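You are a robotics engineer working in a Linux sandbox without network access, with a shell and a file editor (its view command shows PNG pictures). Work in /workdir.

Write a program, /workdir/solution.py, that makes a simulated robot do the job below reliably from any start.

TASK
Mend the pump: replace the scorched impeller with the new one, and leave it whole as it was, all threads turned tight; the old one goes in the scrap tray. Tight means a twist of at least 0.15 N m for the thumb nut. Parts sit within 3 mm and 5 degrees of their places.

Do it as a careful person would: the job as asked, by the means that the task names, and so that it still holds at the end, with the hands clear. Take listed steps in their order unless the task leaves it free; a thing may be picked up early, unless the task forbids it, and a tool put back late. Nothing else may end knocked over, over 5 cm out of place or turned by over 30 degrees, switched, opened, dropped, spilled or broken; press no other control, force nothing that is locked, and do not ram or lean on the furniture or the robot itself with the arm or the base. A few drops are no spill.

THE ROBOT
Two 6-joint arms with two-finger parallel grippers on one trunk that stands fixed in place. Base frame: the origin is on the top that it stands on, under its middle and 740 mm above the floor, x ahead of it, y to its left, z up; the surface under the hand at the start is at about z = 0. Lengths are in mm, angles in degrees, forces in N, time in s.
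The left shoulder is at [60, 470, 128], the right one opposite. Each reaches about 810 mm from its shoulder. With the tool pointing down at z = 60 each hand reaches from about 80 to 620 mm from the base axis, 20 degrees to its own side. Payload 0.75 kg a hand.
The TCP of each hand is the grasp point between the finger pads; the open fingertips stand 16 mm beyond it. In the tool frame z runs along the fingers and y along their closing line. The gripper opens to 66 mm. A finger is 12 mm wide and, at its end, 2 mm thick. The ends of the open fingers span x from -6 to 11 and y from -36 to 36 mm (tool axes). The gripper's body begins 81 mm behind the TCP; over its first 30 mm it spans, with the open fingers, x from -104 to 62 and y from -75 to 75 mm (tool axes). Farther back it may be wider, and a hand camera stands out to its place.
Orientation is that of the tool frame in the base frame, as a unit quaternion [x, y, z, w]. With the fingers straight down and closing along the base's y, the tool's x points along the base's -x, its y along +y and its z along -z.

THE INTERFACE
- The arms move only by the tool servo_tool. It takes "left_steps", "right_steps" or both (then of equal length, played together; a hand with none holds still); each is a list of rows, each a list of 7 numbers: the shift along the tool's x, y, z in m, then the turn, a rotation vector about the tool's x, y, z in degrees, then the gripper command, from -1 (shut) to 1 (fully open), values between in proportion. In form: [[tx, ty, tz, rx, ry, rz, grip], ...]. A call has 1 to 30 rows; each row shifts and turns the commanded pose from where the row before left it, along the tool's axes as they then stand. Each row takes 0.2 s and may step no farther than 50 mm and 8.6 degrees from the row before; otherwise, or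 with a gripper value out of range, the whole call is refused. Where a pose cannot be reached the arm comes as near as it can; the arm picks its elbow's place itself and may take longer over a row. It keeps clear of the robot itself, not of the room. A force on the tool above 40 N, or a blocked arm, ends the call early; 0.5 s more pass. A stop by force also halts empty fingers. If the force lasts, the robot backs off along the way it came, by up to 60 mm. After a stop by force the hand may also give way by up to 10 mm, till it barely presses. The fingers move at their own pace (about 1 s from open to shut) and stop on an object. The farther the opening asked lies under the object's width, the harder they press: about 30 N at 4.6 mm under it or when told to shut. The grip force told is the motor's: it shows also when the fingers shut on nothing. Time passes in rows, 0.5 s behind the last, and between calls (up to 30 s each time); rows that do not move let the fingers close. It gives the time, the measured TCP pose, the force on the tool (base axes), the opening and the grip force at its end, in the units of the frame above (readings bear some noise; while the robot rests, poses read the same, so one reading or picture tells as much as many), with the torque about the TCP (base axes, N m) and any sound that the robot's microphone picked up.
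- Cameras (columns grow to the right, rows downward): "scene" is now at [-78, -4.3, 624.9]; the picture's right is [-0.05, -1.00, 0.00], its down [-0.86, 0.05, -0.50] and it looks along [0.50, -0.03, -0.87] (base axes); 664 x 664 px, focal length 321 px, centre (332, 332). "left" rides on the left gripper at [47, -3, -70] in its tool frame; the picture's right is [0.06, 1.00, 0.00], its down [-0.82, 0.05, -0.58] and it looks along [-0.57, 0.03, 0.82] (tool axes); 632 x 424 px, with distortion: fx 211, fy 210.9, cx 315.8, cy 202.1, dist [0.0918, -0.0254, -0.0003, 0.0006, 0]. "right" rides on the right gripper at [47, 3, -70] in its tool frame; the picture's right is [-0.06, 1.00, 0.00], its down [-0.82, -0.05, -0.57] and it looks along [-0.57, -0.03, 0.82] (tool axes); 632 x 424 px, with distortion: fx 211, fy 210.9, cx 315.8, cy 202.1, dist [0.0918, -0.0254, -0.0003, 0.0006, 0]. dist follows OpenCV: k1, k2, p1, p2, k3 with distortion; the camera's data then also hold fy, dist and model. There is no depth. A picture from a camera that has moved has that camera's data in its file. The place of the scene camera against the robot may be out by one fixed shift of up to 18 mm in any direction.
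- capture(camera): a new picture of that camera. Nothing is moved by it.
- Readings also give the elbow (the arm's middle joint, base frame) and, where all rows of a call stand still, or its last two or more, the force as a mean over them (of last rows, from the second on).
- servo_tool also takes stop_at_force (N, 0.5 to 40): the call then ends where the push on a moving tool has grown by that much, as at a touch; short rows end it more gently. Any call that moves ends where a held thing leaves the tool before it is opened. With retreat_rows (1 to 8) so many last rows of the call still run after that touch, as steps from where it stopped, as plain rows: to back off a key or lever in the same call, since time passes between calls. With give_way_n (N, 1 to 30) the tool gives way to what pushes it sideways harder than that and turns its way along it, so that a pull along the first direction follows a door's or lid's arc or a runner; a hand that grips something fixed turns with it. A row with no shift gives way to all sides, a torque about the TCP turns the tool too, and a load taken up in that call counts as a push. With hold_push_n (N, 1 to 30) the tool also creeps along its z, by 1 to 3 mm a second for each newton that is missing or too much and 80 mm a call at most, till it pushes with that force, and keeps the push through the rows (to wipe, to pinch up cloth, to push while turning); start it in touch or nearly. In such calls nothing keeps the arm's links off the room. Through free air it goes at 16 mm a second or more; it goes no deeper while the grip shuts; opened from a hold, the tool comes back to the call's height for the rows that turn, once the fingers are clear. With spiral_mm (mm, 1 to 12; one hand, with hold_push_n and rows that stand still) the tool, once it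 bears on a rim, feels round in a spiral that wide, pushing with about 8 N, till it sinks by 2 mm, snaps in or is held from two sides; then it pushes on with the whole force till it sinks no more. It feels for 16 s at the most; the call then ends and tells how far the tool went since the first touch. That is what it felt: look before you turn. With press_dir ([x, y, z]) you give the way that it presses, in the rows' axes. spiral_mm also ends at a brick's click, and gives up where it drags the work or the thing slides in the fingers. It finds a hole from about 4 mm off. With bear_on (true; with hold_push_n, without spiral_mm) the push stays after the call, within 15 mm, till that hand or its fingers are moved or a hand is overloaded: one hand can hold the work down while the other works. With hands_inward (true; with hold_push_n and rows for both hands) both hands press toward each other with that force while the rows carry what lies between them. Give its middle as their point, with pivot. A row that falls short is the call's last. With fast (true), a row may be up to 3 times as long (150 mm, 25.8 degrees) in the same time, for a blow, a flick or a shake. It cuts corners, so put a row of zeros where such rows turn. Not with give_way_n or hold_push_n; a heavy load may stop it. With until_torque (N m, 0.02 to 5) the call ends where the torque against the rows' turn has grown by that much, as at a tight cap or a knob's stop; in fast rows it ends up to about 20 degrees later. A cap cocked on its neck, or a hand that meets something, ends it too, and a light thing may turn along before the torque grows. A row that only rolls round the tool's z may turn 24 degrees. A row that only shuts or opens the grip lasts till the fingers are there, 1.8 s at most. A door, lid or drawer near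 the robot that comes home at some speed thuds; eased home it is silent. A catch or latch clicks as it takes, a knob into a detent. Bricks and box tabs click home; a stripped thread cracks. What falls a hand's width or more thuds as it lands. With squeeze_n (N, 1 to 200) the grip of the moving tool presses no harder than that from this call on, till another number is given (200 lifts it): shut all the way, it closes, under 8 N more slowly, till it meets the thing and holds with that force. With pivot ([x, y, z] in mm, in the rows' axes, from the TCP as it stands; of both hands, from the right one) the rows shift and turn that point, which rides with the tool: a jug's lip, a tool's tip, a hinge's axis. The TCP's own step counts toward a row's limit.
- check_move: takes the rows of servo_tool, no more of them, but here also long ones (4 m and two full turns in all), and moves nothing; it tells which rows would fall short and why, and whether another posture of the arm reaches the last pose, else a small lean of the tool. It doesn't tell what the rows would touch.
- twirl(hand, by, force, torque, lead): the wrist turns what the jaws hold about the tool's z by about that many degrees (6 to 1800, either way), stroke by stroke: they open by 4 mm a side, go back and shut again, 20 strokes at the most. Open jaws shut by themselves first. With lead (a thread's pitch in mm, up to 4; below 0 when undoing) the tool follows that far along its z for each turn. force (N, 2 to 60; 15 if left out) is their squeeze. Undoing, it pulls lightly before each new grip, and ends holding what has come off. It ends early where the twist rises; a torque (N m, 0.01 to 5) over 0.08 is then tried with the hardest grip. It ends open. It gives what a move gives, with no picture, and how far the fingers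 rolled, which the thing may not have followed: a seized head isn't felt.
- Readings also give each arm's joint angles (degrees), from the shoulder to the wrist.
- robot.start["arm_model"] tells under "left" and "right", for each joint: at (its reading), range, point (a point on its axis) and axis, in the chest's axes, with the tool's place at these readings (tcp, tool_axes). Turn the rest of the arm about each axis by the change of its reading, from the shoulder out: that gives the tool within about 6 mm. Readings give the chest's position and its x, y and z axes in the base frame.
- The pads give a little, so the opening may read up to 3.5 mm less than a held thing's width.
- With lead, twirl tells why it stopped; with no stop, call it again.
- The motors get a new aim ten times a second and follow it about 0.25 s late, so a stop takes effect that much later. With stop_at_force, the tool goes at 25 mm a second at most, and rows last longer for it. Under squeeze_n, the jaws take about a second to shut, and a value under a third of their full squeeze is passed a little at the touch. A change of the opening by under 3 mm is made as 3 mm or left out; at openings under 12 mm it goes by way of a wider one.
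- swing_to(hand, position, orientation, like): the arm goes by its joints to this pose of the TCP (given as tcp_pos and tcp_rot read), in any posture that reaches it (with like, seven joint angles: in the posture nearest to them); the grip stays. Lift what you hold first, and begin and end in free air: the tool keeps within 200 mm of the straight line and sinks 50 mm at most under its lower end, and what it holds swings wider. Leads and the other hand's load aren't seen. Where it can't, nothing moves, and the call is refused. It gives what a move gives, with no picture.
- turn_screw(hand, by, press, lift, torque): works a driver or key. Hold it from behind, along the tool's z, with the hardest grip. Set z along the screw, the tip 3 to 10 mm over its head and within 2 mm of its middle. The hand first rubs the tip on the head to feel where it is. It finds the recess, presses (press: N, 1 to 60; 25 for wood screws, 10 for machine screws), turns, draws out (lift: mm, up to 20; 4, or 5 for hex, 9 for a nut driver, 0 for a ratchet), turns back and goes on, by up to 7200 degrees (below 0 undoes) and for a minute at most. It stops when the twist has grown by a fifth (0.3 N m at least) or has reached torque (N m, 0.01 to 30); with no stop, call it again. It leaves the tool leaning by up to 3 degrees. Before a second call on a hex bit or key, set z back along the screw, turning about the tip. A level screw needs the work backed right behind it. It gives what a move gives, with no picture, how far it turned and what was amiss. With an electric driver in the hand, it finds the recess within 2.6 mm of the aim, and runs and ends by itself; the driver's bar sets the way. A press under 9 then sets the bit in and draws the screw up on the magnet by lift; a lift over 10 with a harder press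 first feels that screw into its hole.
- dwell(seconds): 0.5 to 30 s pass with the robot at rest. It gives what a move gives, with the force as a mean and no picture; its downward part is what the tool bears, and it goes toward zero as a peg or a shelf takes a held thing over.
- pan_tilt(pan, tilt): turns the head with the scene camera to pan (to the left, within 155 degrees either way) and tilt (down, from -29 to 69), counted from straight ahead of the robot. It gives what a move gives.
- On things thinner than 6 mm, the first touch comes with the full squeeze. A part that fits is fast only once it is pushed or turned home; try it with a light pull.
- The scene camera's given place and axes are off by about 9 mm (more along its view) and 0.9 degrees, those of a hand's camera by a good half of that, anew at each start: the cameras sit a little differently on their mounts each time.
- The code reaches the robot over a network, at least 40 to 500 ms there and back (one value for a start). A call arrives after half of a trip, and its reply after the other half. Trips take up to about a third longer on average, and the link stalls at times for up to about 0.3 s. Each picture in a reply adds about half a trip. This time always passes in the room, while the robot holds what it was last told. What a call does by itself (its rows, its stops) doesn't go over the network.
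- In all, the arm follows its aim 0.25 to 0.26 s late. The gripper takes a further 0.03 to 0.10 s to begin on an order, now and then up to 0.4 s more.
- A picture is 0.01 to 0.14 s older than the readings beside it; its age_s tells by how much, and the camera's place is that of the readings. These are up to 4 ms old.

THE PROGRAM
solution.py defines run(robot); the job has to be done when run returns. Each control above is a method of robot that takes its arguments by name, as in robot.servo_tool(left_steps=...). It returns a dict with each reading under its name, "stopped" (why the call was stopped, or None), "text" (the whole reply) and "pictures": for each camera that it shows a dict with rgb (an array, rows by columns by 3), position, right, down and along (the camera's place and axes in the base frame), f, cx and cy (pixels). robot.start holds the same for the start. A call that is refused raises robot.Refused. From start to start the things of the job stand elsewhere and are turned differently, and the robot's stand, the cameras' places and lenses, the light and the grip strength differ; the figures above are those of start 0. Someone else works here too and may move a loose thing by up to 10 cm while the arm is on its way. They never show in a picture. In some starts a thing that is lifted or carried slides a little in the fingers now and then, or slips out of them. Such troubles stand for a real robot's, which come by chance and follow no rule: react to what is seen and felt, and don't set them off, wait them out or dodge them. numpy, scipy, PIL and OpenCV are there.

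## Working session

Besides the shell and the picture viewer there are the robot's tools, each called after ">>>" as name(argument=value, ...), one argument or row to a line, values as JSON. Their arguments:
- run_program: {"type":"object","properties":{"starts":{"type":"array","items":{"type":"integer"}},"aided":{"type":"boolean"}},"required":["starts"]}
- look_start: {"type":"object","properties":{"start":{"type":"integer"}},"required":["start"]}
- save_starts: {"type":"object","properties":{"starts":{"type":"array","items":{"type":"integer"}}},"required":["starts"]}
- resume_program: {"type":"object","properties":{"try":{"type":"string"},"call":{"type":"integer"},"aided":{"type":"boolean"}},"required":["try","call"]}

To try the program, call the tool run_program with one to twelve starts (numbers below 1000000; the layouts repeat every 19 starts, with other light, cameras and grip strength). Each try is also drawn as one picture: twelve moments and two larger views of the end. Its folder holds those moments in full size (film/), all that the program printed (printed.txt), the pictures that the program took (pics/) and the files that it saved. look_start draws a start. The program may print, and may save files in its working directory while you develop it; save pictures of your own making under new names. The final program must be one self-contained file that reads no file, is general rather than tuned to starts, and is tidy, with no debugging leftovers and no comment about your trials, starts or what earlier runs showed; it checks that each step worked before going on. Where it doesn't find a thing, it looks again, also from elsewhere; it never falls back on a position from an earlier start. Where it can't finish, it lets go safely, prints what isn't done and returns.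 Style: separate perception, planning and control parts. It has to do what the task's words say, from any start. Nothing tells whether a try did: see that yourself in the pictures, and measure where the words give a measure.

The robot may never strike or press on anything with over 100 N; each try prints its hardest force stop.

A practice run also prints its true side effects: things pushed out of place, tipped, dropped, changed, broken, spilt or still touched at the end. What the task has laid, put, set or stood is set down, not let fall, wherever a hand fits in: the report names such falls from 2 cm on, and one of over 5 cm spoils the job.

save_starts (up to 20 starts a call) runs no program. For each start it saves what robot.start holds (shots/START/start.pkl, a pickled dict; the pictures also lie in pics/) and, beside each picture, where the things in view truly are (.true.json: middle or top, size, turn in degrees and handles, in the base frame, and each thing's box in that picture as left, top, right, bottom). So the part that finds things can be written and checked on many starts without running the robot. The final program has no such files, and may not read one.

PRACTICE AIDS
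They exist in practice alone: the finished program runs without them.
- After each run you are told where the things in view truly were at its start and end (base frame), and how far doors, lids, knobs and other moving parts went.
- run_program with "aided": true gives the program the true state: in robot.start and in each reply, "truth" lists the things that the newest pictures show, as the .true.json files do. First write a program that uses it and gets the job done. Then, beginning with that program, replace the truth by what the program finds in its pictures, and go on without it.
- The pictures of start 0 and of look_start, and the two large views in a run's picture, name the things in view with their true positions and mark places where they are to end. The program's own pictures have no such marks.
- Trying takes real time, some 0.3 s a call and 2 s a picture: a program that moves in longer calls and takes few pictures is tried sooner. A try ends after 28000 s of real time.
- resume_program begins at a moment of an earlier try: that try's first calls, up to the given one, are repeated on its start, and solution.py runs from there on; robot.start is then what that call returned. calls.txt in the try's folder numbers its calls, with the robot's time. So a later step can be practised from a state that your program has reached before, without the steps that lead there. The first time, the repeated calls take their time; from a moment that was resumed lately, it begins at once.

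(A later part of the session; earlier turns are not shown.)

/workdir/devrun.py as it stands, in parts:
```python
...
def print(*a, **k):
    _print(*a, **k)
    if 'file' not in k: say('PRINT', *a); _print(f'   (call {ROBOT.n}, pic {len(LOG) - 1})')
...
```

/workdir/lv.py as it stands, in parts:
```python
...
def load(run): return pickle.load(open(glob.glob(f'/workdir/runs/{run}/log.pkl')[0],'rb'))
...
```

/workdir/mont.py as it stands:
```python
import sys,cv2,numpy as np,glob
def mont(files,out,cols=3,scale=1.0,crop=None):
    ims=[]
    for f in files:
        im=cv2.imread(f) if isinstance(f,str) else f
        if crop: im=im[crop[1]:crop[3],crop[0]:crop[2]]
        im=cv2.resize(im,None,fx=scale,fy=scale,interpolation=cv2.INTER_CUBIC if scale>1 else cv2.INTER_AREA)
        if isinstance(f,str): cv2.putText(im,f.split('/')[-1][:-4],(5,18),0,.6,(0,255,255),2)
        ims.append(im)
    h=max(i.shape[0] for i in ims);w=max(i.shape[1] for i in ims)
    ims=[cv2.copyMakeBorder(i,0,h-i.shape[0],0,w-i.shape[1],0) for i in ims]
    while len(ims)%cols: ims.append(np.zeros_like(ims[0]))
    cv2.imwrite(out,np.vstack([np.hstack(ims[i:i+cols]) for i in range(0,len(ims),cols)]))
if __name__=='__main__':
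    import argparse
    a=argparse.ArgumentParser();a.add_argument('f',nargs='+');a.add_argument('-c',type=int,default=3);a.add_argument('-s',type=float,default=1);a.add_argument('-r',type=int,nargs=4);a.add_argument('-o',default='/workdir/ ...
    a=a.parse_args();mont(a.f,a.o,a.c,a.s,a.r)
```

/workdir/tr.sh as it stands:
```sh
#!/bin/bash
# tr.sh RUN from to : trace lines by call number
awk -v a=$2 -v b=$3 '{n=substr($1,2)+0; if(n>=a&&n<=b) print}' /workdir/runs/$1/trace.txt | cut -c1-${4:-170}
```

>>> run_program(
  starts=[20,22,23,27,28,29,32,33,34,35,36,37],
  aided=true,
)

```text
start 20: the program ran to its end; ended at 723 s after 460 calls; force stops 0; side effects: none; picture: runs/022_start20/film.png
truly, at the start (base frame, mm): pump housing middle [273.0, -80.0, 113.0], turned -90.0 degrees; new impeller middle [203.0, 127.0, 20.0], turned 153.0 degrees; thumb nut middle [327.0, -80.0, 118.0], turned -90.0 degrees; thumb nut middle [259.0, -37.0, 118.0], turned -90.0 degrees; thumb nut middle [259.0, -124.0, 118.0], turned -90.0 degrees; pump scrap top [281.0, -295.0, 15.0], turned -90.0 degrees; pump motor middle [280.0, -80.0, 67.0], turned -90.0 degrees; pump job board middle [341.0, -80.0, 17.0], turned -90.0 degrees; scrap tray middle [281.0, -295.0, 25.0], turned -90.0 degrees; pump leaflet middle [615.0, -415.0, 133.0], turned -90.0 degrees
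truly, at the end (base frame, mm): pump housing middle [408.0, -216.0, 39.0], turned -121.0 degrees; new impeller middle [436.0, -106.0, 20.0], turned 150.0 degrees; thumb nut middle [424.0, -37.0, 18.0], turned 139.0 degrees; thumb nut middle [391.0, -315.0, 18.0], turned -60.0 degrees; thumb nut middle [431.0, -364.0, 18.0], turned -55.0 degrees; scorched impeller middle [283.0, -291.0, 24.0], turned -88.0 degrees; pump scrap top [281.0, -295.0, 15.0], turned -90.0 degrees; scrap tray middle [281.0, -295.0, 25.0], turned -90.0 degrees; pump motor middle [280.0, -80.0, 67.0], turned -90.0 degrees; pump leaflet middle [615.0, -415.0, 133.0], turned -90.0 degrees; pump job board middle [341.0, -80.0, 17.0], turned -90.0 degrees
0 find the pump call 0 | 1 take off nut 1 call 11 | 2 take off nut 2 call 80 | 3 take off nut 3 call 147 | 4 take off the housing call 206 | 5 put the scorched impeller in the tray call 235 | 6 fit the new impeller call 259 | the new impeller sticks 14.1 mm over its seat; trying again
   (call 350, pic 103)
the new impeller sticks 4.5 mm over its seat; trying again
   (call 379, pic 116)
the new impeller sticks 16.2 mm over its seat; trying again
   (call 396, pic 122)
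the new impeller sticks 16.2 mm over its seat; trying again
   (call 413, pic 128)
the new impeller sticks 15.8 mm over its seat; trying again
   (call 429, pic 135)
GIVING UP the new impeller sticks 16.0 mm over its seat
   (call 444, pic 142)

start 22: the program ran to its end; ended at 1172 s after 779 calls; force stops 0; side effects: none; picture: runs/022_start22/film.png
truly, at the start (base frame, mm): pump housing middle [273.0, -130.0, 113.0], turned -90.0 degrees; new impeller middle [158.0, -56.0, 13.0], turned -51.0 degrees; thumb nut middle [327.0, -130.0, 118.0], turned -90.0 degrees; thumb nut middle [259.0, -86.0, 118.0], turned -90.0 degrees; thumb nut middle [259.0, -173.0, 118.0], turned -90.0 degrees; pump scrap top [281.0, -345.0, 15.0], turned -90.0 degrees; scrap tray middle [281.0, -345.0, 25.0], turned -90.0 degrees; pump leaflet middle [611.0, -400.0, 133.0], turned -90.0 degrees; pump motor middle [280.0, -130.0, 67.0], turned -90.0 degrees; pump job board middle [341.0, -130.0, 17.0], turned -90.0 degrees
truly, at the end (base frame, mm): pump housing middle [272.0, -133.0, 113.0], turned -90.0 degrees; thumb nut middle [326.0, -133.0, 118.0], turned -92.0 degrees; thumb nut middle [258.0, -89.0, 118.0], turned 140.0 degrees; thumb nut middle [257.0, -176.0, 118.0], turned 92.0 degrees; scorched impeller middle [283.0, -341.0, 24.0], turned -91.0 degrees; pump scrap top [282.0, -344.0, 15.0], turned -90.0 degrees; scrap tray middle [282.0, -344.0, 25.0], turned -90.0 degrees; pump motor middle [279.0, -133.0, 67.0], turned -90.0 degrees; pump job board middle [342.0, -129.0, 17.0], turned -90.0 degrees; pump leaflet middle [611.0, -400.0, 133.0], turned -90.0 degrees
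0 find the pump call 0 | 1 take off nut 1 call 11 | 2 take off nut 2 call 79 | 3 take off nut 3 call 140 | 4 take off the housing call 206 | 5 put the scorched impeller in the tray call 234 | 6 fit the new impeller call 260 | the new impeller sticks 12.1 mm over its seat; trying again
   (call 299, pic 88)
the new impeller sticks 12.3 mm over its seat; trying again
   (call 318, pic 96)
7 put the housing back call 351 | 8 tighten nut 1 call 411 | 9 tighten nut 2 call 507 | the thumb nut sticks 10.4 mm over its seat; trying again
   (call 542, pic 178)
10 tighten nut 3 call 625 | 11 check the pump call 727 | DONE 1164.5 1257
   (call 775, pic 249)

start 23: the program ran to its end; ended at 1338 s after 944 calls; force stops 0; side effects: none; picture: runs/022_start23/film.png
truly, at the start (base frame, mm): pump housing middle [273.0, 20.0, 113.0], turned -90.0 degrees; new impeller middle [166.0, 72.0, 14.0], turned -67.0 degrees; thumb nut middle [327.0, 20.0, 118.0], turned -90.0 degrees; thumb nut middle [259.0, 63.0, 118.0], turned -90.0 degrees; thumb nut middle [259.0, -24.0, 118.0], turned -90.0 degrees; scorched impeller middle [279.0, 20.0, 98.0], turned -90.0 degrees; pump scrap top [281.0, -195.0, 15.0], turned -90.0 degrees; pump motor middle [280.0, 20.0, 67.0], turned -90.0 degrees; scrap tray middle [281.0, -195.0, 25.0], turned -90.0 degrees; pump job board middle [341.0, 20.0, 17.0], turned -90.0 degrees; pump leaflet middle [611.0, -250.0, 133.0], turned -90.0 degrees
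truly, at the end (base frame, mm): pump housing middle [274.0, 24.0, 113.0], turned -88.0 degrees; new impeller middle [280.0, 24.0, 98.0], turned -89.0 degrees; thumb nut middle [328.0, 26.0, 118.0], turned 46.0 degrees; thumb nut middle [258.0, 67.0, 118.0], turned -26.0 degrees; thumb nut middle [261.0, -20.0, 118.0], turned 84.0 degrees; scorched impeller middle [282.0, -195.0, 24.0], turned -90.0 degrees; pump scrap top [281.0, -195.0, 15.0], turned -90.0 degrees; scrap tray middle [281.0, -195.0, 25.0], turned -90.0 degrees; pump leaflet middle [611.0, -250.0, 133.0], turned -90.0 degrees; pump motor middle [281.0, 24.0, 67.0], turned -88.0 degrees
0 find the pump call 0 | 1 take off nut 1 call 11 | 2 take off nut 2 call 113 | 3 take off nut 3 call 199 | 4 take off the housing call 288 | 5 put the scorched impeller in the tray call 317 | 6 fit the new impeller call 361 | the new impeller sticks 12.2 mm over its seat; trying again
   (call 397, pic 94)
7 put the housing back call 461 | 8 tighten nut 1 call 546 | 9 tighten nut 2 call 658 | 10 tighten nut 3 call 764 | 11 check the pump call 876 | DONE 1328.6 1360
   (call 940, pic 262)

start 27: the program ran to its end; ended at 1571 s after 862 calls; force stops 0; side effects: none; picture: runs/022_start27/film.png
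truly, at the start (base frame, mm): pump housing middle [273.0, 20.0, 113.0], turned -90.0 degrees; new impeller middle [163.0, 106.0, 14.0], turned -151.0 degrees; thumb nut middle [327.0, 20.0, 118.0], turned -90.0 degrees; thumb nut middle [259.0, 64.0, 118.0], turned -90.0 degrees; thumb nut middle [259.0, -23.0, 118.0], turned -90.0 degrees; pump scrap top [281.0, -195.0, 15.0], turned -90.0 degrees; scrap tray middle [281.0, -195.0, 25.0], turned -90.0 degrees; pump motor middle [280.0, 20.0, 67.0], turned -90.0 degrees; pump job board middle [341.0, 20.0, 17.0], turned -90.0 degrees; pump leaflet middle [617.0, -255.0, 133.0], turned -91.0 degrees
truly, at the end (base frame, mm): pump housing middle [268.0, 27.0, 113.0], turned -90.0 degrees; new impeller middle [274.0, 27.0, 98.0], turned -180.0 degrees; thumb nut middle [322.0, 27.0, 118.0], turned 58.0 degrees; thumb nut middle [253.0, 70.0, 118.0], turned -91.0 degrees; thumb nut middle [254.0, -17.0, 118.0], turned -63.0 degrees; scorched impeller middle [281.0, -197.0, 24.0], turned -93.0 degrees; pump scrap top [281.0, -195.0, 15.0], turned -90.0 degrees; scrap tray middle [281.0, -195.0, 25.0], turned -90.0 degrees; pump leaflet middle [617.0, -255.0, 133.0], turned -91.0 degrees; pump motor middle [275.0, 27.0, 67.0], turned -90.0 degrees
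0 find the pump call 0 | 1 take off nut 1 call 11 | 2 take off nut 2 call 67 | 3 take off nut 3 call 140 | 4 take off the housing call 208 | 5 put the scorched impeller in the tray call 241 | 6 fit the new impeller call 298 | the new impeller sticks 11.6 mm over its seat; trying again
   (call 345, pic 96)
7 put the housing back call 401 | 8 tighten nut 1 call 473 | 9 tighten nut 2 call 609 | 10 tighten nut 3 call 698 | 11 check the pump call 798 | DONE 1560.3 1499
   (call 858, pic 256)

start 28: the program ran to its end; ended at 1503 s after 927 calls; force stops 0; side effects: none; picture: runs/022_start28/film.png
truly, at the start (base frame, mm): pump housing middle [273.0, 20.0, 113.0], turned -90.0 degrees; new impeller middle [170.0, -21.0, 15.0], turned -164.0 degrees; thumb nut middle [327.0, 20.0, 118.0], turned -90.0 degrees; thumb nut middle [259.0, 63.0, 118.0], turned -90.0 degrees; thumb nut middle [259.0, -24.0, 118.0], turned -90.0 degrees; scorched impeller middle [279.0, 20.0, 98.0], turned -90.0 degrees; pump scrap top [281.0, -195.0, 15.0], turned -90.0 degrees; scrap tray middle [281.0, -195.0, 25.0], turned -90.0 degrees; pump motor middle [280.0, 20.0, 67.0], turned -90.0 degrees; pump job board middle [341.0, 20.0, 17.0], turned -90.0 degrees; pump leaflet middle [618.0, -232.0, 133.0], turned -89.0 degrees
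truly, at the end (base frame, mm): pump housing middle [270.0, 18.0, 113.0], turned -89.0 degrees; new impeller middle [275.0, 19.0, 98.0], turned -179.0 degrees; thumb nut middle [323.0, 20.0, 118.0], turned 45.0 degrees; thumb nut middle [254.0, 62.0, 118.0], turned -58.0 degrees; thumb nut middle [256.0, -25.0, 118.0], turned -41.0 degrees; scorched impeller middle [283.0, -193.0, 24.0], turned -88.0 degrees; pump scrap top [281.0, -195.0, 15.0], turned -90.0 degrees; scrap tray middle [281.0, -195.0, 25.0], turned -90.0 degrees; pump leaflet middle [618.0, -232.0, 133.0], turned -89.0 degrees; pump motor middle [276.0, 19.0, 67.0], turned -89.0 degrees
0 find the pump call 0 | 1 take off nut 1 call 11 | 2 take off nut 2 call 77 | 3 take off nut 3 call 149 | the left arm was stopped: stopped in row 5 (left hand): the held thing left the tool; the commanded pose is now the measured one; trying again
   (call 235, pic 57)
4 take off the housing call 289 | 5 put the scorched impeller in the tray call 322 | 6 fit the new impeller call 368 | 7 put the housing back call 445 | 8 tighten nut 1 call 520 | 9 tighten nut 2 call 627 | 10 tighten nut 3 call 721 | 11 check the pump call 850 | DONE 1493.0 1401
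   (call 923, pic 252)

start 29: the program ran to its end; ended at 1189 s after 875 calls; force stops 0; side effects: none; picture: runs/022_start29/film.png
truly, at the start (base frame, mm): pump housing middle [273.0, -30.0, 113.0], turned -90.0 degrees; new impeller middle [201.0, 143.0, 20.0], turned 131.0 degrees; thumb nut middle [327.0, -30.0, 118.0], turned -90.0 degrees; thumb nut middle [259.0, 13.0, 118.0], turned -90.0 degrees; thumb nut middle [259.0, -74.0, 118.0], turned -90.0 degrees; scorched impeller middle [279.0, -30.0, 98.0], turned -90.0 degrees; pump scrap top [281.0, -245.0, 15.0], turned -90.0 degrees; scrap tray middle [281.0, -245.0, 25.0], turned -90.0 degrees; pump motor middle [280.0, -30.0, 67.0], turned -90.0 degrees; pump job board middle [341.0, -30.0, 17.0], turned -90.0 degrees; pump leaflet middle [611.0, -300.0, 133.0], turned -90.0 degrees
truly, at the end (base frame, mm): pump housing middle [274.0, -32.0, 113.0], turned -92.0 degrees; new impeller middle [279.0, -33.0, 98.0], turned 88.0 degrees; thumb nut middle [327.0, -35.0, 118.0], turned 90.0 degrees; thumb nut middle [261.0, 12.0, 118.0], turned 82.0 degrees; thumb nut middle [257.0, -75.0, 118.0], turned 4.0 degrees; scorched impeller middle [283.0, -243.0, 24.0], turned -89.0 degrees; pump scrap top [281.0, -245.0, 15.0], turned -90.0 degrees; scrap tray middle [281.0, -245.0, 25.0], turned -90.0 degrees; pump leaflet middle [611.0, -300.0, 133.0], turned -90.0 degrees; pump motor middle [280.0, -33.0, 67.0], turned -92.0 degrees; pump job board middle [341.0, -30.0, 17.0], turned -90.0 degrees
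0 find the pump call 0 | 1 take off nut 1 call 11 | 2 take off nut 2 call 80 | 3 take off nut 3 call 149 | 4 take off the housing call 206 | 5 put the scorched impeller in the tray call 234 | 6 fit the new impeller call 272 | the new impeller sticks 12.4 mm over its seat; trying again
   (call 324, pic 104)
the new impeller sticks 12.7 mm over its seat; trying again
   (call 361, pic 121)
7 put the housing back call 410 | 8 tighten nut 1 call 485 | 9 tighten nut 2 call 585 | 10 tighten nut 3 call 702 | 11 check the pump call 802 | DONE 1180.5 1305
   (call 871, pic 277)

start 32: the program ran to its end; ended at 331 s after 163 calls; force stops 1, the hardest at 51 N; side effects: pump motor was pushed out of place; picture: runs/022_start32/film.png
truly, at the start (base frame, mm): pump housing middle [273.0, 20.0, 113.0], turned -90.0 degrees; new impeller middle [265.0, 252.0, 20.0], turned 124.0 degrees; thumb nut middle [327.0, 20.0, 118.0], turned -90.0 degrees; thumb nut middle [259.0, 64.0, 118.0], turned -90.0 degrees; thumb nut middle [259.0, -23.0, 118.0], turned -90.0 degrees; scorched impeller middle [279.0, 20.0, 98.0], turned -90.0 degrees; pump scrap top [281.0, -195.0, 15.0], turned -90.0 degrees; pump motor middle [280.0, 20.0, 67.0], turned -90.0 degrees; scrap tray middle [281.0, -195.0, 25.0], turned -90.0 degrees; pump job board middle [341.0, 20.0, 17.0], turned -90.0 degrees; pump leaflet middle [615.0, -150.0, 133.0], turned -89.0 degrees
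truly, at the end (base frame, mm): pump housing middle [410.0, -17.0, 113.0], turned -155.0 degrees; new impeller middle [265.0, 252.0, 20.0], turned 124.0 degrees; thumb nut middle [433.0, -66.0, 123.0], turned 87.0 degrees; thumb nut middle [444.0, 14.0, 118.0], turned -159.0 degrees; thumb nut middle [365.0, -22.0, 118.0], turned -155.0 degrees; pump scrap top [281.0, -195.0, 15.0], turned -90.0 degrees; scrap tray middle [281.0, -195.0, 25.0], turned -90.0 degrees; pump motor middle [413.0, -23.0, 67.0], turned -155.0 degrees; pump job board middle [342.0, 20.0, 17.0], turned -90.0 degrees
0 find the pump call 0 | 1 take off nut 1 call 11 | the left arm was stopped: stopped in row 13 (left hand): the force on the tool passed its limit at 51 N (the readings are from after the stop); the commanded pose is now the measured one; trying again
   (call 62, pic 20)
the thumb nut slipped out of the fingers; trying again
   (call 65, pic 21)
the pump is not seen from above; trying again
   (call 110, pic 42)
2 take off nut 2 call 140 | the left arm cannot reach its goal; trying again
   (call 142, pic 56)
the left arm cannot reach its goal; trying again
   (call 146, pic 56)
the left arm cannot reach its goal; trying again
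   (call 150, pic 56)
the left arm cannot reach its goal; trying again
   (call 154, pic 56)
the left arm cannot reach its goal; trying again
   (call 157, pic 56)
GIVING UP the left arm cannot reach its goal
   (call 160, pic 56)

start 33: the program ran to its end; ended at 1489 s after 873 calls; force stops 0; side effects: none; picture: runs/022_start33/film.png
truly, at the start (base frame, mm): pump housing middle [273.0, 20.0, 113.0], turned -90.0 degrees; new impeller middle [163.0, -43.0, 14.0], turned -61.0 degrees; thumb nut middle [327.0, 20.0, 118.0], turned -90.0 degrees; thumb nut middle [259.0, 63.0, 118.0], turned -90.0 degrees; thumb nut middle [259.0, -24.0, 118.0], turned -90.0 degrees; scorched impeller middle [279.0, 20.0, 98.0], turned -90.0 degrees; pump scrap top [281.0, -195.0, 15.0], turned -90.0 degrees; pump motor middle [280.0, 20.0, 67.0], turned -90.0 degrees; scrap tray middle [281.0, -195.0, 25.0], turned -90.0 degrees; pump job board middle [341.0, 20.0, 17.0], turned -90.0 degrees; pump leaflet middle [611.0, -250.0, 133.0], turned -90.0 degrees
truly, at the end (base frame, mm): pump housing middle [272.0, 19.0, 113.0], turned -88.0 degrees; new impeller middle [278.0, 19.0, 98.0], turned 2.0 degrees; thumb nut middle [326.0, 21.0, 118.0], turned 43.0 degrees; thumb nut middle [256.0, 62.0, 118.0], turned -89.0 degrees; thumb nut middle [259.0, -25.0, 118.0], turned 70.0 degrees; scorched impeller middle [280.0, -192.0, 24.0], turned -88.0 degrees; pump scrap top [281.0, -195.0, 15.0], turned -90.0 degrees; scrap tray middle [281.0, -195.0, 25.0], turned -90.0 degrees; pump leaflet middle [611.0, -250.0, 133.0], turned -90.0 degrees; pump motor middle [279.0, 19.0, 67.0], turned -88.0 degrees; pump job board middle [341.0, 20.0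, 17.0], turned -90.0 degrees
0 find the pump call 0 | 1 take off nut 1 call 11 | 2 take off nut 2 call 92 | 3 take off nut 3 call 158 | 4 take off the housing call 230 | 5 put the scorched impeller in the tray call 261 | 6 fit the new impeller call 302 | 7 put the housing back call 361 | 8 tighten nut 1 call 434 | 9 tighten nut 2 call 563 | 10 tighten nut 3 call 675 | 11 check the pump call 793 | DONE 1478.2 1441
   (call 869, pic 240)

start 34: the program ran to its end; ended at 494 s after 256 calls; force stops 0; side effects: none; picture: runs/022_start34/film.png
truly, at the start (base frame, mm): pump housing middle [273.0, -30.0, 113.0], turned -90.0 degrees; new impeller middle [195.0, 146.0, 20.0], turned 101.0 degrees; thumb nut middle [327.0, -30.0, 118.0], turned -90.0 degrees; thumb nut middle [259.0, 13.0, 118.0], turned -90.0 degrees; thumb nut middle [259.0, -74.0, 118.0], turned -90.0 degrees; pump scrap top [281.0, -245.0, 15.0], turned -90.0 degrees; scrap tray middle [281.0, -245.0, 25.0], turned -90.0 degrees; pump motor middle [280.0, -30.0, 67.0], turned -90.0 degrees; pump job board middle [341.0, -30.0, 17.0], turned -90.0 degrees; pump leaflet middle [620.0, -305.0, 133.0], turned -89.0 degrees
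truly, at the end (base frame, mm): pump housing middle [273.0, -30.0, 113.0], turned -90.0 degrees; new impeller middle [195.0, 146.0, 20.0], turned 101.0 degrees; thumb nut middle [395.0, -269.0, 18.0], turned 140.0 degrees; thumb nut middle [425.0, -41.0, 18.0], turned -29.0 degrees; thumb nut middle [262.0, -179.0, 22.0], turned 4.0 degrees; pump scrap top [281.0, -246.0, 15.0], turned -90.0 degrees; scrap tray middle [281.0, -246.0, 25.0], turned -90.0 degrees; pump leaflet middle [620.0, -305.0, 133.0], turned -89.0 degrees; pump motor middle [280.0, -30.0, 67.0], turned -90.0 degrees; pump job board middle [341.0, -30.0, 17.0], turned -90.0 degrees
0 find the pump call 0 | 1 take off nut 1 call 11 | 2 take off nut 2 call 71 | 3 take off nut 3 call 158 | the thumb nut slipped out of the fingers; trying again
   (call 203, pic 60)
GIVING UP the thumb nut is not found
   (call 252, pic 83)

start 35: the program ran to its end; ended at 672 s after 429 calls; force stops 0; side effects: none; picture: runs/022_start35/film.png
truly, at the start (base frame, mm): pump housing middle [273.0, -80.0, 113.0], turned -90.0 degrees; new impeller middle [159.0, -28.0, 13.0], turned 77.0 degrees; thumb nut middle [327.0, -80.0, 118.0], turned -90.0 degrees; thumb nut middle [259.0, -37.0, 118.0], turned -90.0 degrees; thumb nut middle [259.0, -124.0, 118.0], turned -90.0 degrees; pump scrap top [281.0, -295.0, 15.0], turned -90.0 degrees; scrap tray middle [281.0, -295.0, 25.0], turned -90.0 degrees; pump leaflet middle [613.0, -329.0, 133.0], turned -89.0 degrees; pump motor middle [280.0, -80.0, 67.0], turned -90.0 degrees; pump job board middle [341.0, -80.0, 17.0], turned -90.0 degrees
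truly, at the end (base frame, mm): pump housing middle [418.0, -207.0, 39.0], turned -91.0 degrees; new impeller middle [158.0, -28.0, 13.0], turned 77.0 degrees; thumb nut middle [443.0, -66.0, 18.0], turned 145.0 degrees; thumb nut middle [397.0, -303.0, 18.0], turned -40.0 degrees; thumb nut middle [447.0, -348.0, 18.0], turned -81.0 degrees; scorched impeller middle [365.0, -368.0, 20.0], turned -31.0 degrees; pump scrap top [281.0, -295.0, 15.0], turned -90.0 degrees; scrap tray middle [281.0, -295.0, 25.0], turned -90.0 degrees; pump motor middle [276.0, -86.0, 67.0], turned -89.0 degrees; pump leaflet middle [613.0, -329.0, 133.0], turned -89.0 degrees; pump job board middle [341.0, -80.0, 17.0], turned -90.0 degrees
0 find the pump call 0 | 1 take off nut 1 call 11 | 2 take off nut 2 call 71 | 3 take off nut 3 call 133 | 4 take off the housing call 197 | 5 put the scorched impeller in the tray call 232 | the scorched impeller is not in the tray; trying again
   (call 274, pic 88)
the scorched impeller is not in the tray; trying again
   (call 300, pic 103)
the scorched impeller is not in the tray; trying again
   (call 326, pic 118)
the scorched impeller is not in the tray; trying again
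   (call 354, pic 134)
the scorched impeller is not in the tray; trying again
   (call 386, pic 152)
GIVING UP the scorched impeller is not in the tray
   (call 412, pic 167)

start 36: the program ran to its end; ended at 1639 s after 922 calls; force stops 0; side effects: none; picture: runs/022_start36/film.png
truly, at the start (base frame, mm): pump housing middle [273.0, 20.0, 113.0], turned -90.0 degrees; new impeller middle [280.0, 200.0, 20.0], turned 152.0 degrees; thumb nut middle [327.0, 20.0, 118.0], turned -90.0 degrees; thumb nut middle [259.0, 64.0, 118.0], turned -90.0 degrees; thumb nut middle [259.0, -23.0, 118.0], turned -90.0 degrees; pump scrap top [281.0, -195.0, 15.0], turned -90.0 degrees; pump motor middle [280.0, 20.0, 67.0], turned -90.0 degrees; scrap tray middle [281.0, -195.0, 25.0], turned -90.0 degrees; pump job board middle [341.0, 20.0, 17.0], turned -90.0 degrees; pump leaflet middle [613.0, -238.0, 133.0], turned -91.0 degrees
truly, at the end (base frame, mm): pump housing middle [273.0, 21.0, 113.0], turned -88.0 degrees; new impeller middle [279.0, 21.0, 98.0], turned 93.0 degrees; thumb nut middle [327.0, 23.0, 118.0], turned -52.0 degrees; thumb nut middle [257.0, 64.0, 118.0], turned -20.0 degrees; thumb nut middle [260.0, -23.0, 118.0], turned -8.0 degrees; scorched impeller middle [279.0, -190.0, 24.0], turned -89.0 degrees; pump scrap top [281.0, -195.0, 15.0], turned -90.0 degrees; scrap tray middle [281.0, -195.0, 25.0], turned -90.0 degrees; pump leaflet middle [613.0, -238.0, 133.0], turned -91.0 degrees; pump motor middle [280.0, 21.0, 67.0], turned -88.0 degrees
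0 find the pump call 0 | 1 take off nut 1 call 11 | 2 take off nut 2 call 81 | 3 take off nut 3 call 132 | 4 take off the housing call 209 | 5 put the scorched impeller in the tray call 241 | 6 fit the new impeller call 281 | the new impeller sticks 13.1 mm over its seat; trying again
   (call 314, pic 93)
the new impeller has not snapped on; trying again
   (call 365, pic 117)
the new impeller sticks 12.3 mm over its seat; trying again
   (call 388, pic 126)
7 put the housing back call 419 | 8 tighten nut 1 call 499 | 9 tighten nut 2 call 629 | 10 tighten nut 3 call 735 | 11 check the pump call 852 | DONE 1628.3 1647
   (call 918, pic 289)

start 37: the program ran to its end; ended at 1280 s after 853 calls; force stops 0; side effects: none; picture: runs/022_start37/film.png
truly, at the start (base frame, mm): pump housing middle [273.0, 20.0, 113.0], turned -90.0 degrees; new impeller middle [178.0, 132.0, 18.0], turned -4.0 degrees; thumb nut middle [327.0, 20.0, 118.0], turned -90.0 degrees; thumb nut middle [259.0, 63.0, 118.0], turned -90.0 degrees; thumb nut middle [259.0, -24.0, 118.0], turned -90.0 degrees; scorched impeller middle [279.0, 20.0, 98.0], turned -90.0 degrees; pump scrap top [281.0, -195.0, 15.0], turned -90.0 degrees; scrap tray middle [281.0, -195.0, 25.0], turned -90.0 degrees; pump motor middle [280.0, 20.0, 67.0], turned -90.0 degrees; pump job board middle [341.0, 20.0, 17.0], turned -90.0 degrees; pump leaflet middle [611.0, -250.0, 133.0], turned -90.0 degrees
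truly, at the end (base frame, mm): pump housing middle [274.0, 21.0, 113.0], turned -89.0 degrees; new impeller middle [279.0, 22.0, 98.0], turned 1.0 degrees; thumb nut middle [327.0, 22.0, 118.0], turned 20.0 degrees; thumb nut middle [258.0, 65.0, 118.0], turned -11.0 degrees; thumb nut middle [259.0, -22.0, 118.0], turned 11.0 degrees; scorched impeller middle [281.0, -195.0, 24.0], turned -86.0 degrees; pump scrap top [281.0, -195.0, 15.0], turned -90.0 degrees; scrap tray middle [281.0, -195.0, 25.0], turned -90.0 degrees; pump leaflet middle [611.0, -250.0, 133.0], turned -90.0 degrees; pump motor middle [280.0, 22.0, 67.0], turned -89.0 degrees
0 find the pump call 0 | 1 take off nut 1 call 11 | 2 take off nut 2 call 92 | 3 take off nut 3 call 162 | 4 take off the housing call 245 | 5 put the scorched impeller in the tray call 277 | 6 fit the new impeller call 326 | the new impeller sticks 12.5 mm over its seat; trying again
   (call 363, pic 92)
7 put the housing back call 406 | 8 tighten nut 1 call 479 | 9 tighten nut 2 call 586 | 10 tighten nut 3 call 691 | 11 check the pump call 777 | DONE 1271.3 1316
   (call 849, pic 246)
```

```bash
cd /workdir; ./tr.sh 022_start32 44 70 140 | grep -v 'pump 0' | head -70; echo; ./tr.sh 022_start34 190 206 140 | grep -v 'pump 0'
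```

```text
[44 t95 p13]   roll 24 (0, 32) True twist 0.02 l tip [322.57  15.55 118.15] F[-0.4  1.3  0.2] gap 31.6
[45 t95 p14]     track thumb nut 0.93 67 [-0.1   0.02  0.44  0.35  0.34 -0.  ]
[45 t95 p14]   nut height 2.98
[46 t103 p14]   roll 24 (0, 32) True twist -0.01 l tip [322.69  15.04 117.93] F[-0.7  1.2  0.2] gap 32.0
[47 t103 p15]     track thumb nut 0.97 70 [-0.19  0.02  0.48  0.25  0.56 -0.  ]
[47 t103 p15]   nut height 3.46
[48 t110 p15]   roll 24 (0, 32) True twist 0.01 l tip [322.28  15.61 118.07] F[-1.   2.7 -1.1] gap 31.6
[49 t110 p16]     track thumb nut 0.93 67 [-0.03 -0.03  0.31  0.25  0.22 -0.  ]
[49 t110 p16]   nut height 3.77
[50 t118 p16]   roll 24 (0, 32) True twist -0.01 l tip [321.34  16.32 118.37] F[-1.5  3.8 -1.1] gap 32.0
[51 t118 p17]     track thumb nut 0.97 70 [-0.09 -0.02  0.51  0.14  0.33 -0.  ]
[51 t118 p17]   nut height 4.28
[52 t119 p17]   settle 1 [-0.08 -0.23  0.6  -0.15 -0.37 -0.16] [ 0.1  1.2 -1.3]
[54 t127 p17]   roll 24 (0, 32) True twist -0.01 l tip [322.23  15.01 119.69] F[ 0.4  0.4 -0.4] gap 32.0
[55 t127 p18]     track thumb nut 0.96 69 [-0.1   0.    0.33  0.33  0.39 -0.  ]
[55 t127 p18]   nut height 4.61
[56 t129 p18]   settle 1 [ 0.12  0.33 -0.66  0.04 -0.54  0.03] [ 1.1 -3.1  1. ]
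[57 t130 p18]   roll 1 (0, 0) True twist 0.03 l tip [322.55  15.51 119.88] F[ 2.1 -4.5  0.5] gap 21.4
[58 t132 p18]   follow 4 l tip [318.72  15.62 123.56] F[ -4.8   4.6 -16.3] gap 21.4 err [-3.71  0.01 -3.32] j [60. 34. 56. -0. 88. 11.]
[59 t134 p18]   follow 6 l tip [319.42  15.56 122.85] F[ 1.7 -0.2 -8.8] gap 21.4 err [  0.87  -0.39 -12.71] j [60. 36. 54. -0. 90. 11.]
[60 t134 p19]     track thumb nut 0.2 11 [-0.86  0.   -1.39 -0.92 -0.02  0.01]
[60 t134 p19]     track thumb nut 0.91 42 [-3.31 -0.2  -1.02 -0.71 -1.42 -0.02]
[60 t134 p19] PARK
[61 t134 p20] parking [380.29 178.55  11.  ]
[61 t134 p20] parking [419.96  58.44  11.  ]
[62 t139 p20] REPLY stopped in row 13 (left hand): the force on the tool passed its limit at 51 N (the readings are from after the stop); th
[62 t139 p20] PRINT the left arm was stopped: stopped in row 13 (left hand): the force on the tool passed its limit at 51 N (the readings ar
[62 t139 p20] RECOVER
[63 t142 p20] REPLY None ['stops so far: 1, the hardest at 51 N']
[63 t142 p20]   follow 12 l tip [392.93  34.74 133.17] F[ -6.2   7.4 -21.6] gap 21.4 err [ -1.58   0.4  -21.7 ] j [ 52.  41.  43.   2.  93. 
[63 t142 p20] PARK
[64 t142 p21] parking [380.37 208.55  11.  ]
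[64 t142 p21] parking [230.23 158.95  11.  ]
[65 t147 p21] REPLY stopped in row 9 (left hand): the held thing left the tool; the commanded pose is now the measured one ['stops so far: 1
[65 t147 p21] PRINT the thumb nut slipped out of the fingers; trying again
[65 t147 p21] RECOVER
[66 t148 p21] REPLY None ['stops so far: 1, the hardest at 51 N']
[67 t149 p21] REPLY None ['stops so far: 1, the hardest at 51 N']
[67 t149 p21]   roll 1 (0, 10.0) True twist 0.01 l tip [298.63 110.57 121.75] F[0.2 0.1 0. ] gap 10.1
[68 t152 p21] REPLY None ['stops so far: 1, the hardest at 51 N']
[68 t152 p21]   follow 12 l tip [298.15 110.58 167.86] F[ 0.6 -0.8 -0.9] gap 10.1 err [-0.49  0.08  1.11] j [56. 13. 82.  1. 83. 11.]
[69 t152 p22]     find thumb nut 0.69 45 [ 189.57 -345.77   14.99   21.22  -15.74   74.85]
[69 t152 p22]     colour 0.3
[69 t152 p22]     track thumb nut 0.32 23 [ 0.13 -0.14 -0.41 -0.01 -0.02  0.  ]
[69 t152 p22]     find thumb nut 0.32 23 [325.77 111.33  31.63  -0.01  -0.02   6.  ]
[69 t152 p22] SEARCH
[69 t152 p22] REST
[70 t158 p22] REPLY None ['stops so far: 1, the hardest at 51 N']
[70 t158 p22]   follow 15 l tip [267.06 389.88 230.87] F[ 1.7 -0.2 -1.5] gap 10.1 err [-3.23  0.19  0.87] j [ 19. -27. 113.   2.  92.  18.]
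[70 t158 p22] REST

[190 t370 p55]   settle 1 [-0.67 -0.2   0.27  0.07  0.35 -0.01] [-1.5 -3.4 -1.3]
[192 t377 p55]   roll 24 (0, 32) True twist 0.02 r tip [256.59 -70.72 119.96] F[0.2 0.2 0.3] gap 32.1
[193 t377 p56]     track thumb nut 0.79 57 [0.65 0.04 0.24 0.13 0.25 0.  ]
[193 t377 p56]   nut height 3.8
[194 t384 p56]   roll 24 (0, 32) True twist -0.03 r tip [257.06 -70.84 120.06] F[ 0.5  1.4 -0.3] gap 32.1
[195 t384 p57]     track thumb nut 0.83 60 [ 0.48 -0.1   0.25 -0.3   0.34  0.  ]
[195 t384 p57]   nut height 4.06
[196 t391 p57]   roll 24 (0, 32) True twist 0.03 r tip [256.5  -70.78 119.96] F[-0.1 -0.4  0.1] gap 31.8
[197 t391 p58]     track thumb nut 0.85 61 [ 0.42  0.23 -0.05 -0.15  0.02  0.  ]
[197 t391 p58]   nut height 4.01
[197 t391 p58]   settle 0 [-0.27 -0.09  0.18  0.09  0.08  0.18] [-0.1 -0.4  0.1]
[198 t393 p58]   roll 1 (0, 0) True twist 0.0 r tip [256.63 -70.48 119.88] F[1.3 2.  4.3] gap 21.0
[199 t394 p58]   follow 4 r tip [257.46 -69.99 126.57] F[ 0.1  0.2 -2. ] gap 21.0 err [ 0.8   0.52 -0.31] j [64. 18. 82. -0. 79. 48.]
[200 t396 p58]   follow 6 r tip [257.51 -69.54 136.5 ] F[ 0.1  0.4 -2. ] gap 21.0 err [ 0.1   0.51 -2.07] j [64. 18. 81. -0. 81. 48.]
[201 t396 p59]     track thumb nut 0.89 39 [ 1.22  0.74  0.11 -0.8   0.52  0.  ]
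[201 t396 p59] PARK
[202 t396 p60] parking [ 424.8  -158.04   11.  ]
[202 t396 p60] parking [ 435.93 -317.97   11.  ]
[203 t400 p60] REPLY stopped in row 9 (right hand): the held thing left the tool; the commanded pose is now the measured one ['heard: thud',
[203 t400 p60] PRINT the thumb nut slipped out of the fingers; trying again
[203 t400 p60] RECOVER
[205 t402 p60]   roll 1 (0, 10.0) True twist 0.03 r tip [ 317.88 -155.15   79.19] F[0.8 1.  0.1] gap 9.9
[206 t405 p60]   follow 12 r tip [ 316.47 -156.94  125.3 ] F[ 0.   0.  -2.1] gap 9.9 err [-1.44 -1.79  1.11] j [51. 10. 94. -1. 75. 58.]
```

```bash
cd /workdir; ./tr.sh 022_start35 240 275 130 | grep -v 'pump 0' | head -50; echo;  ./tr.sh 022_start28 224 240 130 | grep -v 'pump 0'
```

```text
[240 t472 p71]   follow 6 r tip [282.45 -80.05  91.64] F[0.4 0.4 1.7] gap 51.8 err [0.46 0.87 0.84] j [ 61.  20.  86.  -2.  75. 15
[241 t473 p71]   settle 1 [ 0.17  0.39  0.54 -0.19  0.01 -0.01] [-1.9 -1.4  0. ]
[244 t476 p72]   roll 1 (0, 0) True twist 0.0 r tip [281.91 -80.43  91.6 ] F[ 0.   0.5 -0.1] gap 41.9
[244 t476 p72] DRAW_OFF
[245 t478 p72]   follow 4 r tip [280.74 -82.02  92.  ] F[  0.4   0.4 -17.1] gap 41.9 err [-1.09 -1.43 -6.6 ] j [ 61.  20.  86.  -2
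[246 t479 p72]   push [0.  0.  3.5] [0 0 0] r tip [279.95 -83.76  93.3 ] F[ -1.2  -2.8 -20.2] gap 41.9
[247 t479 p72] REPLY None ['heard: pop']
[247 t479 p72]   push [0.  0.  3.5] [0 0 0] r tip [279.15 -82.66 100.5 ] F[-2.9 -4.1 -3.2] gap 41.9
[248 t483 p72]   follow 12 r tip [282.58 -80.39 130.22] F[-0.8 -0.3 -2.7] gap 41.9 err [ 0.71  0.03 -0.08] j [ 61.  19.  81.  -2. 
[249 t483 p73]     track scorched impeller 0.75 76 [-0.06 -0.21 -1.05  1.6  -0.06 -0.17]
[250 t487 p73]   follow 13 r tip [ 289.63 -286.87   67.92] F[1.2 2.5 0.4] gap 41.9 err [-0.01  1.1   4.59] j [ 40.  -5. 125.  -3. 
[251 t487 p74]     track scorched impeller 0.82 82 [ 0.06  0.02  0.17 -0.38 -0.23 -0.08]
[251 t487 p74]     track scrap tray 1.0 36 [-4.05 -2.89 -2.17 -0.1   0.21  0.15]
[251 t487 p74]     colour 0.63
[251 t487 p74] SEARCH
[251 t487 p74] REST
[252 t487 p75] ENGAGE
[252 t487 p75] REST
[253 t489 p75]   follow 3 r tip [ 289.29 -287.08  111.79] F[-0.5  0.2 -2.4] gap 41.9 err [-0.24  0.81  2.79] j [ 40. -10. 121.  -2
[254 t489 p76]     track scorched impeller 0.79 79 [ 0.01  0.55  0.77  0.66  0.19 -0.06]
[254 t489 p76]     track scrap tray 0.84 38 [-0.   -0.01  0.03  0.04  0.01  0.01]
[254 t489 p76]     find scrap tray 0.84 38 [ 261.27 -281.96   10.07    0.04    0.01    0.21]
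[254 t489 p76]     colour 0.48
[255 t491 p76]   follow 3 r tip [ 261.68 -283.51   61.09] F[0.3 0.8 1.2] gap 41.9 err [ 0.5  -1.78 -0.4 ] j [ 45.  -7. 129.  -4.  
[256 t491 p77]     track scorched impeller 0.8 80 [-0.06 -0.61 -0.8  -0.61 -0.02  0.07]
[256 t491 p77]     track scrap tray 0.5 24 [  6.63 -14.61   7.85  -0.02  -0.08   0.4 ]
[256 t491 p77]     colour 0.44
[256 t491 p77] SEARCH
[256 t491 p77] REST
[257 t491 p78] ENGAGE
[257 t491 p78] REST
[258 t493 p78]   follow 3 r tip [ 287.16 -284.55  108.62] F[ 0.2 -0.1 -2.7] gap 41.9 err [-2.15  1.89 -0.38] j [ 40.  -9. 121.  -2
[259 t493 p79]     track scorched impeller 0.79 79 [ 0.04  0.55  0.79  0.55  0.05 -0.09]
[259 t493 p79]     track scrap tray 0.96 27 [ 0.02  0.04  0.08  0.1  -0.    0.28]
[259 t493 p79]     find scrap tray 0.96 27 [ 267.78 -268.71   20.92    0.1    -0.      0.11]
[259 t493 p79]     colour 0.44
[260 t495 p79]   follow 3 r tip [ 268.71 -266.69   74.32] F[-1.1 -0.9  0.3] gap 41.9 err [0.95 1.7  1.94] j [ 46.  -6. 124.  -3.  
[261 t495 p80]     track scorched impeller 0.74 74 [-0.07  0.2   0.29  0.27  0.26 -0.11]
[261 t495 p80]     track scrap tray 0.65 31 [  9.13 -10.26  12.72  -0.01  -0.04   0.2 ]
[261 t495 p80]     colour 0.42
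[261 t495 p80] SEARCH
[261 t495 p80] REST
[262 t495 p81] ENGAGE
[262 t495 p81] REST
[263 t498 p81]   follow 3 r tip [ 287.72 -286.57  109.72] F[ 0.9 -0.4 -2.4] gap 41.9 err [-1.53 -0.19  0.72] j [ 40.  -9. 121.  -2
[264 t498 p82]     track scorched impeller 0.79 79 [ 0.08 -0.08 -0.18 -0.06 -0.3   0.09]
[264 t498 p82]     track scrap tray 0.9 26 [-0.02  0.02 -0.07  0.05 -0.   -0.03]
[264 t498 p82]     find scrap tray 0.9 26 [ 283.31 -267.84    9.22    0.04   -0.04   89.93]
[264 t498 p82]     colour 0.7
[265 t500 p82]   follow 3 r tip [ 283.   -269.12   59.23] F[-2.9 -1.3 -0.3] gap 41.9 err [-0.18 -1.28 -1.35] j [ 44.  -2. 123.  -4

[224 t453 p56]   roll 1 (0, 0) True twist -0.01 l tip [255.62 -26.07 120.28] F[ 0.5 -0.6  0.5] gap 21.0
[225 t455 p56]   follow 4 l tip [255.67 -26.01 120.26] F[-1.4  4.3  0. ] gap 21.0 err [ 0.11 -0.12 -7.02] j [ 68.  38.  51.   1.  
[227 t457 p56]   roll 1 (0, 32) True twist -0.01 l tip [255.58 -25.71 120.29] F[-1.   2.2 -1.8] gap 31.8
[228 t464 p56]   roll 24 (0, 32) True twist -0.01 l tip [256.49 -26.75 121.07] F[-0.5  1.4 -0.2] gap 31.8
[229 t464 p57]     track thumb nut 0.94 68 [-0.14  0.27  0.42  0.03 -0.23  0.  ]
[229 t464 p57]   nut height 5.15
[230 t465 p57]   settle 1 [-0.28 -0.2   0.09  0.55  0.17  0.34] [-2.1  2.9 -1. ]
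[231 t467 p57]   roll 1 (0, 0) True twist 0.01 l tip [255.66 -25.85 121.75] F[-0.8  4.5  0.2] gap 21.0
[232 t468 p57]   follow 4 l tip [256.07 -26.44 125.03] F[-2.   6.1 -2.2] gap 21.0 err [ 0.47 -0.74 -3.73] j [ 68.  39.  48.   1.  
[234 t471 p57]   roll 1 (0, 32) True twist -0.02 l tip [256.29 -26.79 128.64] F[0.7 0.4 0.3] gap 32.1
[235 t474 p57] REPLY stopped in row 5 (left hand): the held thing left the tool; the commanded pose is now the measured one ['stop
[235 t474 p57] PRINT the left arm was stopped: stopped in row 5 (left hand): the held thing left the tool; the commanded pose is n
[235 t474 p57] RECOVER
[237 t476 p57]   roll 1 (0, 32) True twist 0.02 l tip [282.11 -16.58 128.26] F[ 5.7  3.3 -0.9] gap 30.9
[238 t479 p57]   follow 12 l tip [282.11 -16.43 177.55] F[-2.9  6.  -2.4] gap 32.1 err [-0.01  0.2   4.29] j [ 66.  42.  32.  -1. 
[238 t479 p57] ENGAGE
[238 t479 p57] REST
[239 t480 p57]   roll 1 (0, 32) True twist 0.04 l tip [282.1  -16.5  177.66] F[-2.3  5.6 -1.6] gap 32.1
[240 t484 p57]   follow 13 l tip [256.3  -25.95 161.85] F[ 0.  -2.3 -0.3] gap 32.1 err [ 0.33  0.28 -0.3 ] j [ 68.  38.  42.   1. 
```

```bash
cd /workdir; cat > tt.py <<'E'
import lv,sys
L=lv.load(sys.argv[1])
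for i in sys.argv[3:]:
    l=L[int(i)];print(i,l['n'],[(t['name'][-8:],t['centre'],t['yaw'],t['tilt'],t.get('foot_top_z')) for t in l['truth'] or [] if any(k in t['name'] for k in sys.argv[2].split(',')) and 'centre' in t])
E
python tt.py 022_start32 motor 18 19 20 21 22; python tt.py 022_start35 motor 72 73;python tt.py 022_start34 nut 59 61 62; for r in runs/02[12]_*; do echo -n "${r#runs/}: "; awk '/===== 5/{f=1} /===== 6/{f=0} f&&/DRAW_OFF/{g=1} g&&/(push|follow)/{match($0,/F\[[^]]*\]/); printf "%s ", substr($0,RSTART,RLENGTH)} g&&/heard: pop/{printf "POP"; g=0}' $r/trace.txt | cut -c1-100; echo -n "      snap: ";  grep -B7 'heard: snap' $r/trace.txt | grep ' push' | grep -o 'F\[[^]]*\]' | tr '\n' ' '; echo; done
```

```text
18 55 [('mp motor', [280.0, 20.0, 67.0], -90.0, 0, [11.0, 123.0])]
19 60 [('mp motor', [278.0, 20.0, 68.0], -90.0, 1, [11.0, 126.0])]
20 61 [('mp motor', [279.0, 20.0, 68.0], -90.0, 1, [11.0, 125.0])]
21 64 [('mp motor', [364.0, 49.0, 76.0], -108.0, 11, [10.0, 142.0])]
22 69 [('mp motor', [367.0, 66.0, 67.0], -108.0, 0, [11.0, 123.0])]
72 243 [('mp motor', [279.0, -84.0, 67.0], -90.0, 0, [11.0, 123.0])]
73 249 [('mp motor', [276.0, -86.0, 67.0], -89.0, 0, [11.0, 123.0])]
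59 201 [('humb nut', [395.0, -269.0, 18.0], 140.0, 0, [11.0, 25.0]), ('humb nut', [425.0, -41.0, 18.0], -29.0, 0, [11.0, 25.0]), ('humb nut', [259.0, -73.0, 140.0], 15.0, 0, [132.0, 147.0])]
61 207 [('humb nut', [395.0, -269.0, 18.0], 140.0, 0, [11.0, 25.0]), ('humb nut', [425.0, -41.0, 18.0], -29.0, 0, [11.0, 25.0]), ('humb nut', [262.0, -179.0, 22.0], 4.0, 90, [8.0, 36.0])]
62 209 [('humb nut', [395.0, -269.0, 18.0], 140.0, 0, [11.0, 25.0]), ('humb nut', [425.0, -41.0, 18.0], -29.0, 0, [11.0, 25.0]), ('humb nut', [262.0, -179.0, 22.0], 4.0, 90, [8.0, 36.0])]
021_start0: POP
      snap: F[-3.7  5.1 14.7] 
021_start1: POP
      snap: 
021_start18: POP
      snap: 
021_start2: POP
      snap: F[ 0.1 -4.3 23.3] 
021_start4: F[-3.8 -6.3 -2.2] F[ 2.   2.4 -0.2] F[2.8 6.7 0.7] F[2.6 5.5 0.6] POP
      snap: 
021_start9: F[ -2.7  -5.7 -19.6] POP
      snap: 
022_start20: POP
      snap: 
022_start22: POP
      snap: F[-3.5 -3.8 16.4] 
022_start23: POP
      snap: F[-2.7  5.7 20. ] 
022_start27: F[ -2.2  -4.5 -17. ] POP
      snap: 
022_start28: POP
      snap: F[-3.9  6.7 20.8] 
022_start29: F[ -0.7  -2.3 -19. ] F[ -1.8  -4.4 -20.9] POP
      snap: F[-3.8  2.2 13.2] 
022_start32:       snap: 
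022_start33: POP
      snap: F[-2.9  5.  21.9] 
022_start34:       snap: 
022_start35: F[  0.4   0.4 -17.1] F[ -1.2  -2.8 -20.2] POP
      snap: 
022_start36: POP
      snap: F[-0.3  1.3  6.3] 
022_start37: POP
      snap: F[-0.7  1.7 18.1] 
```

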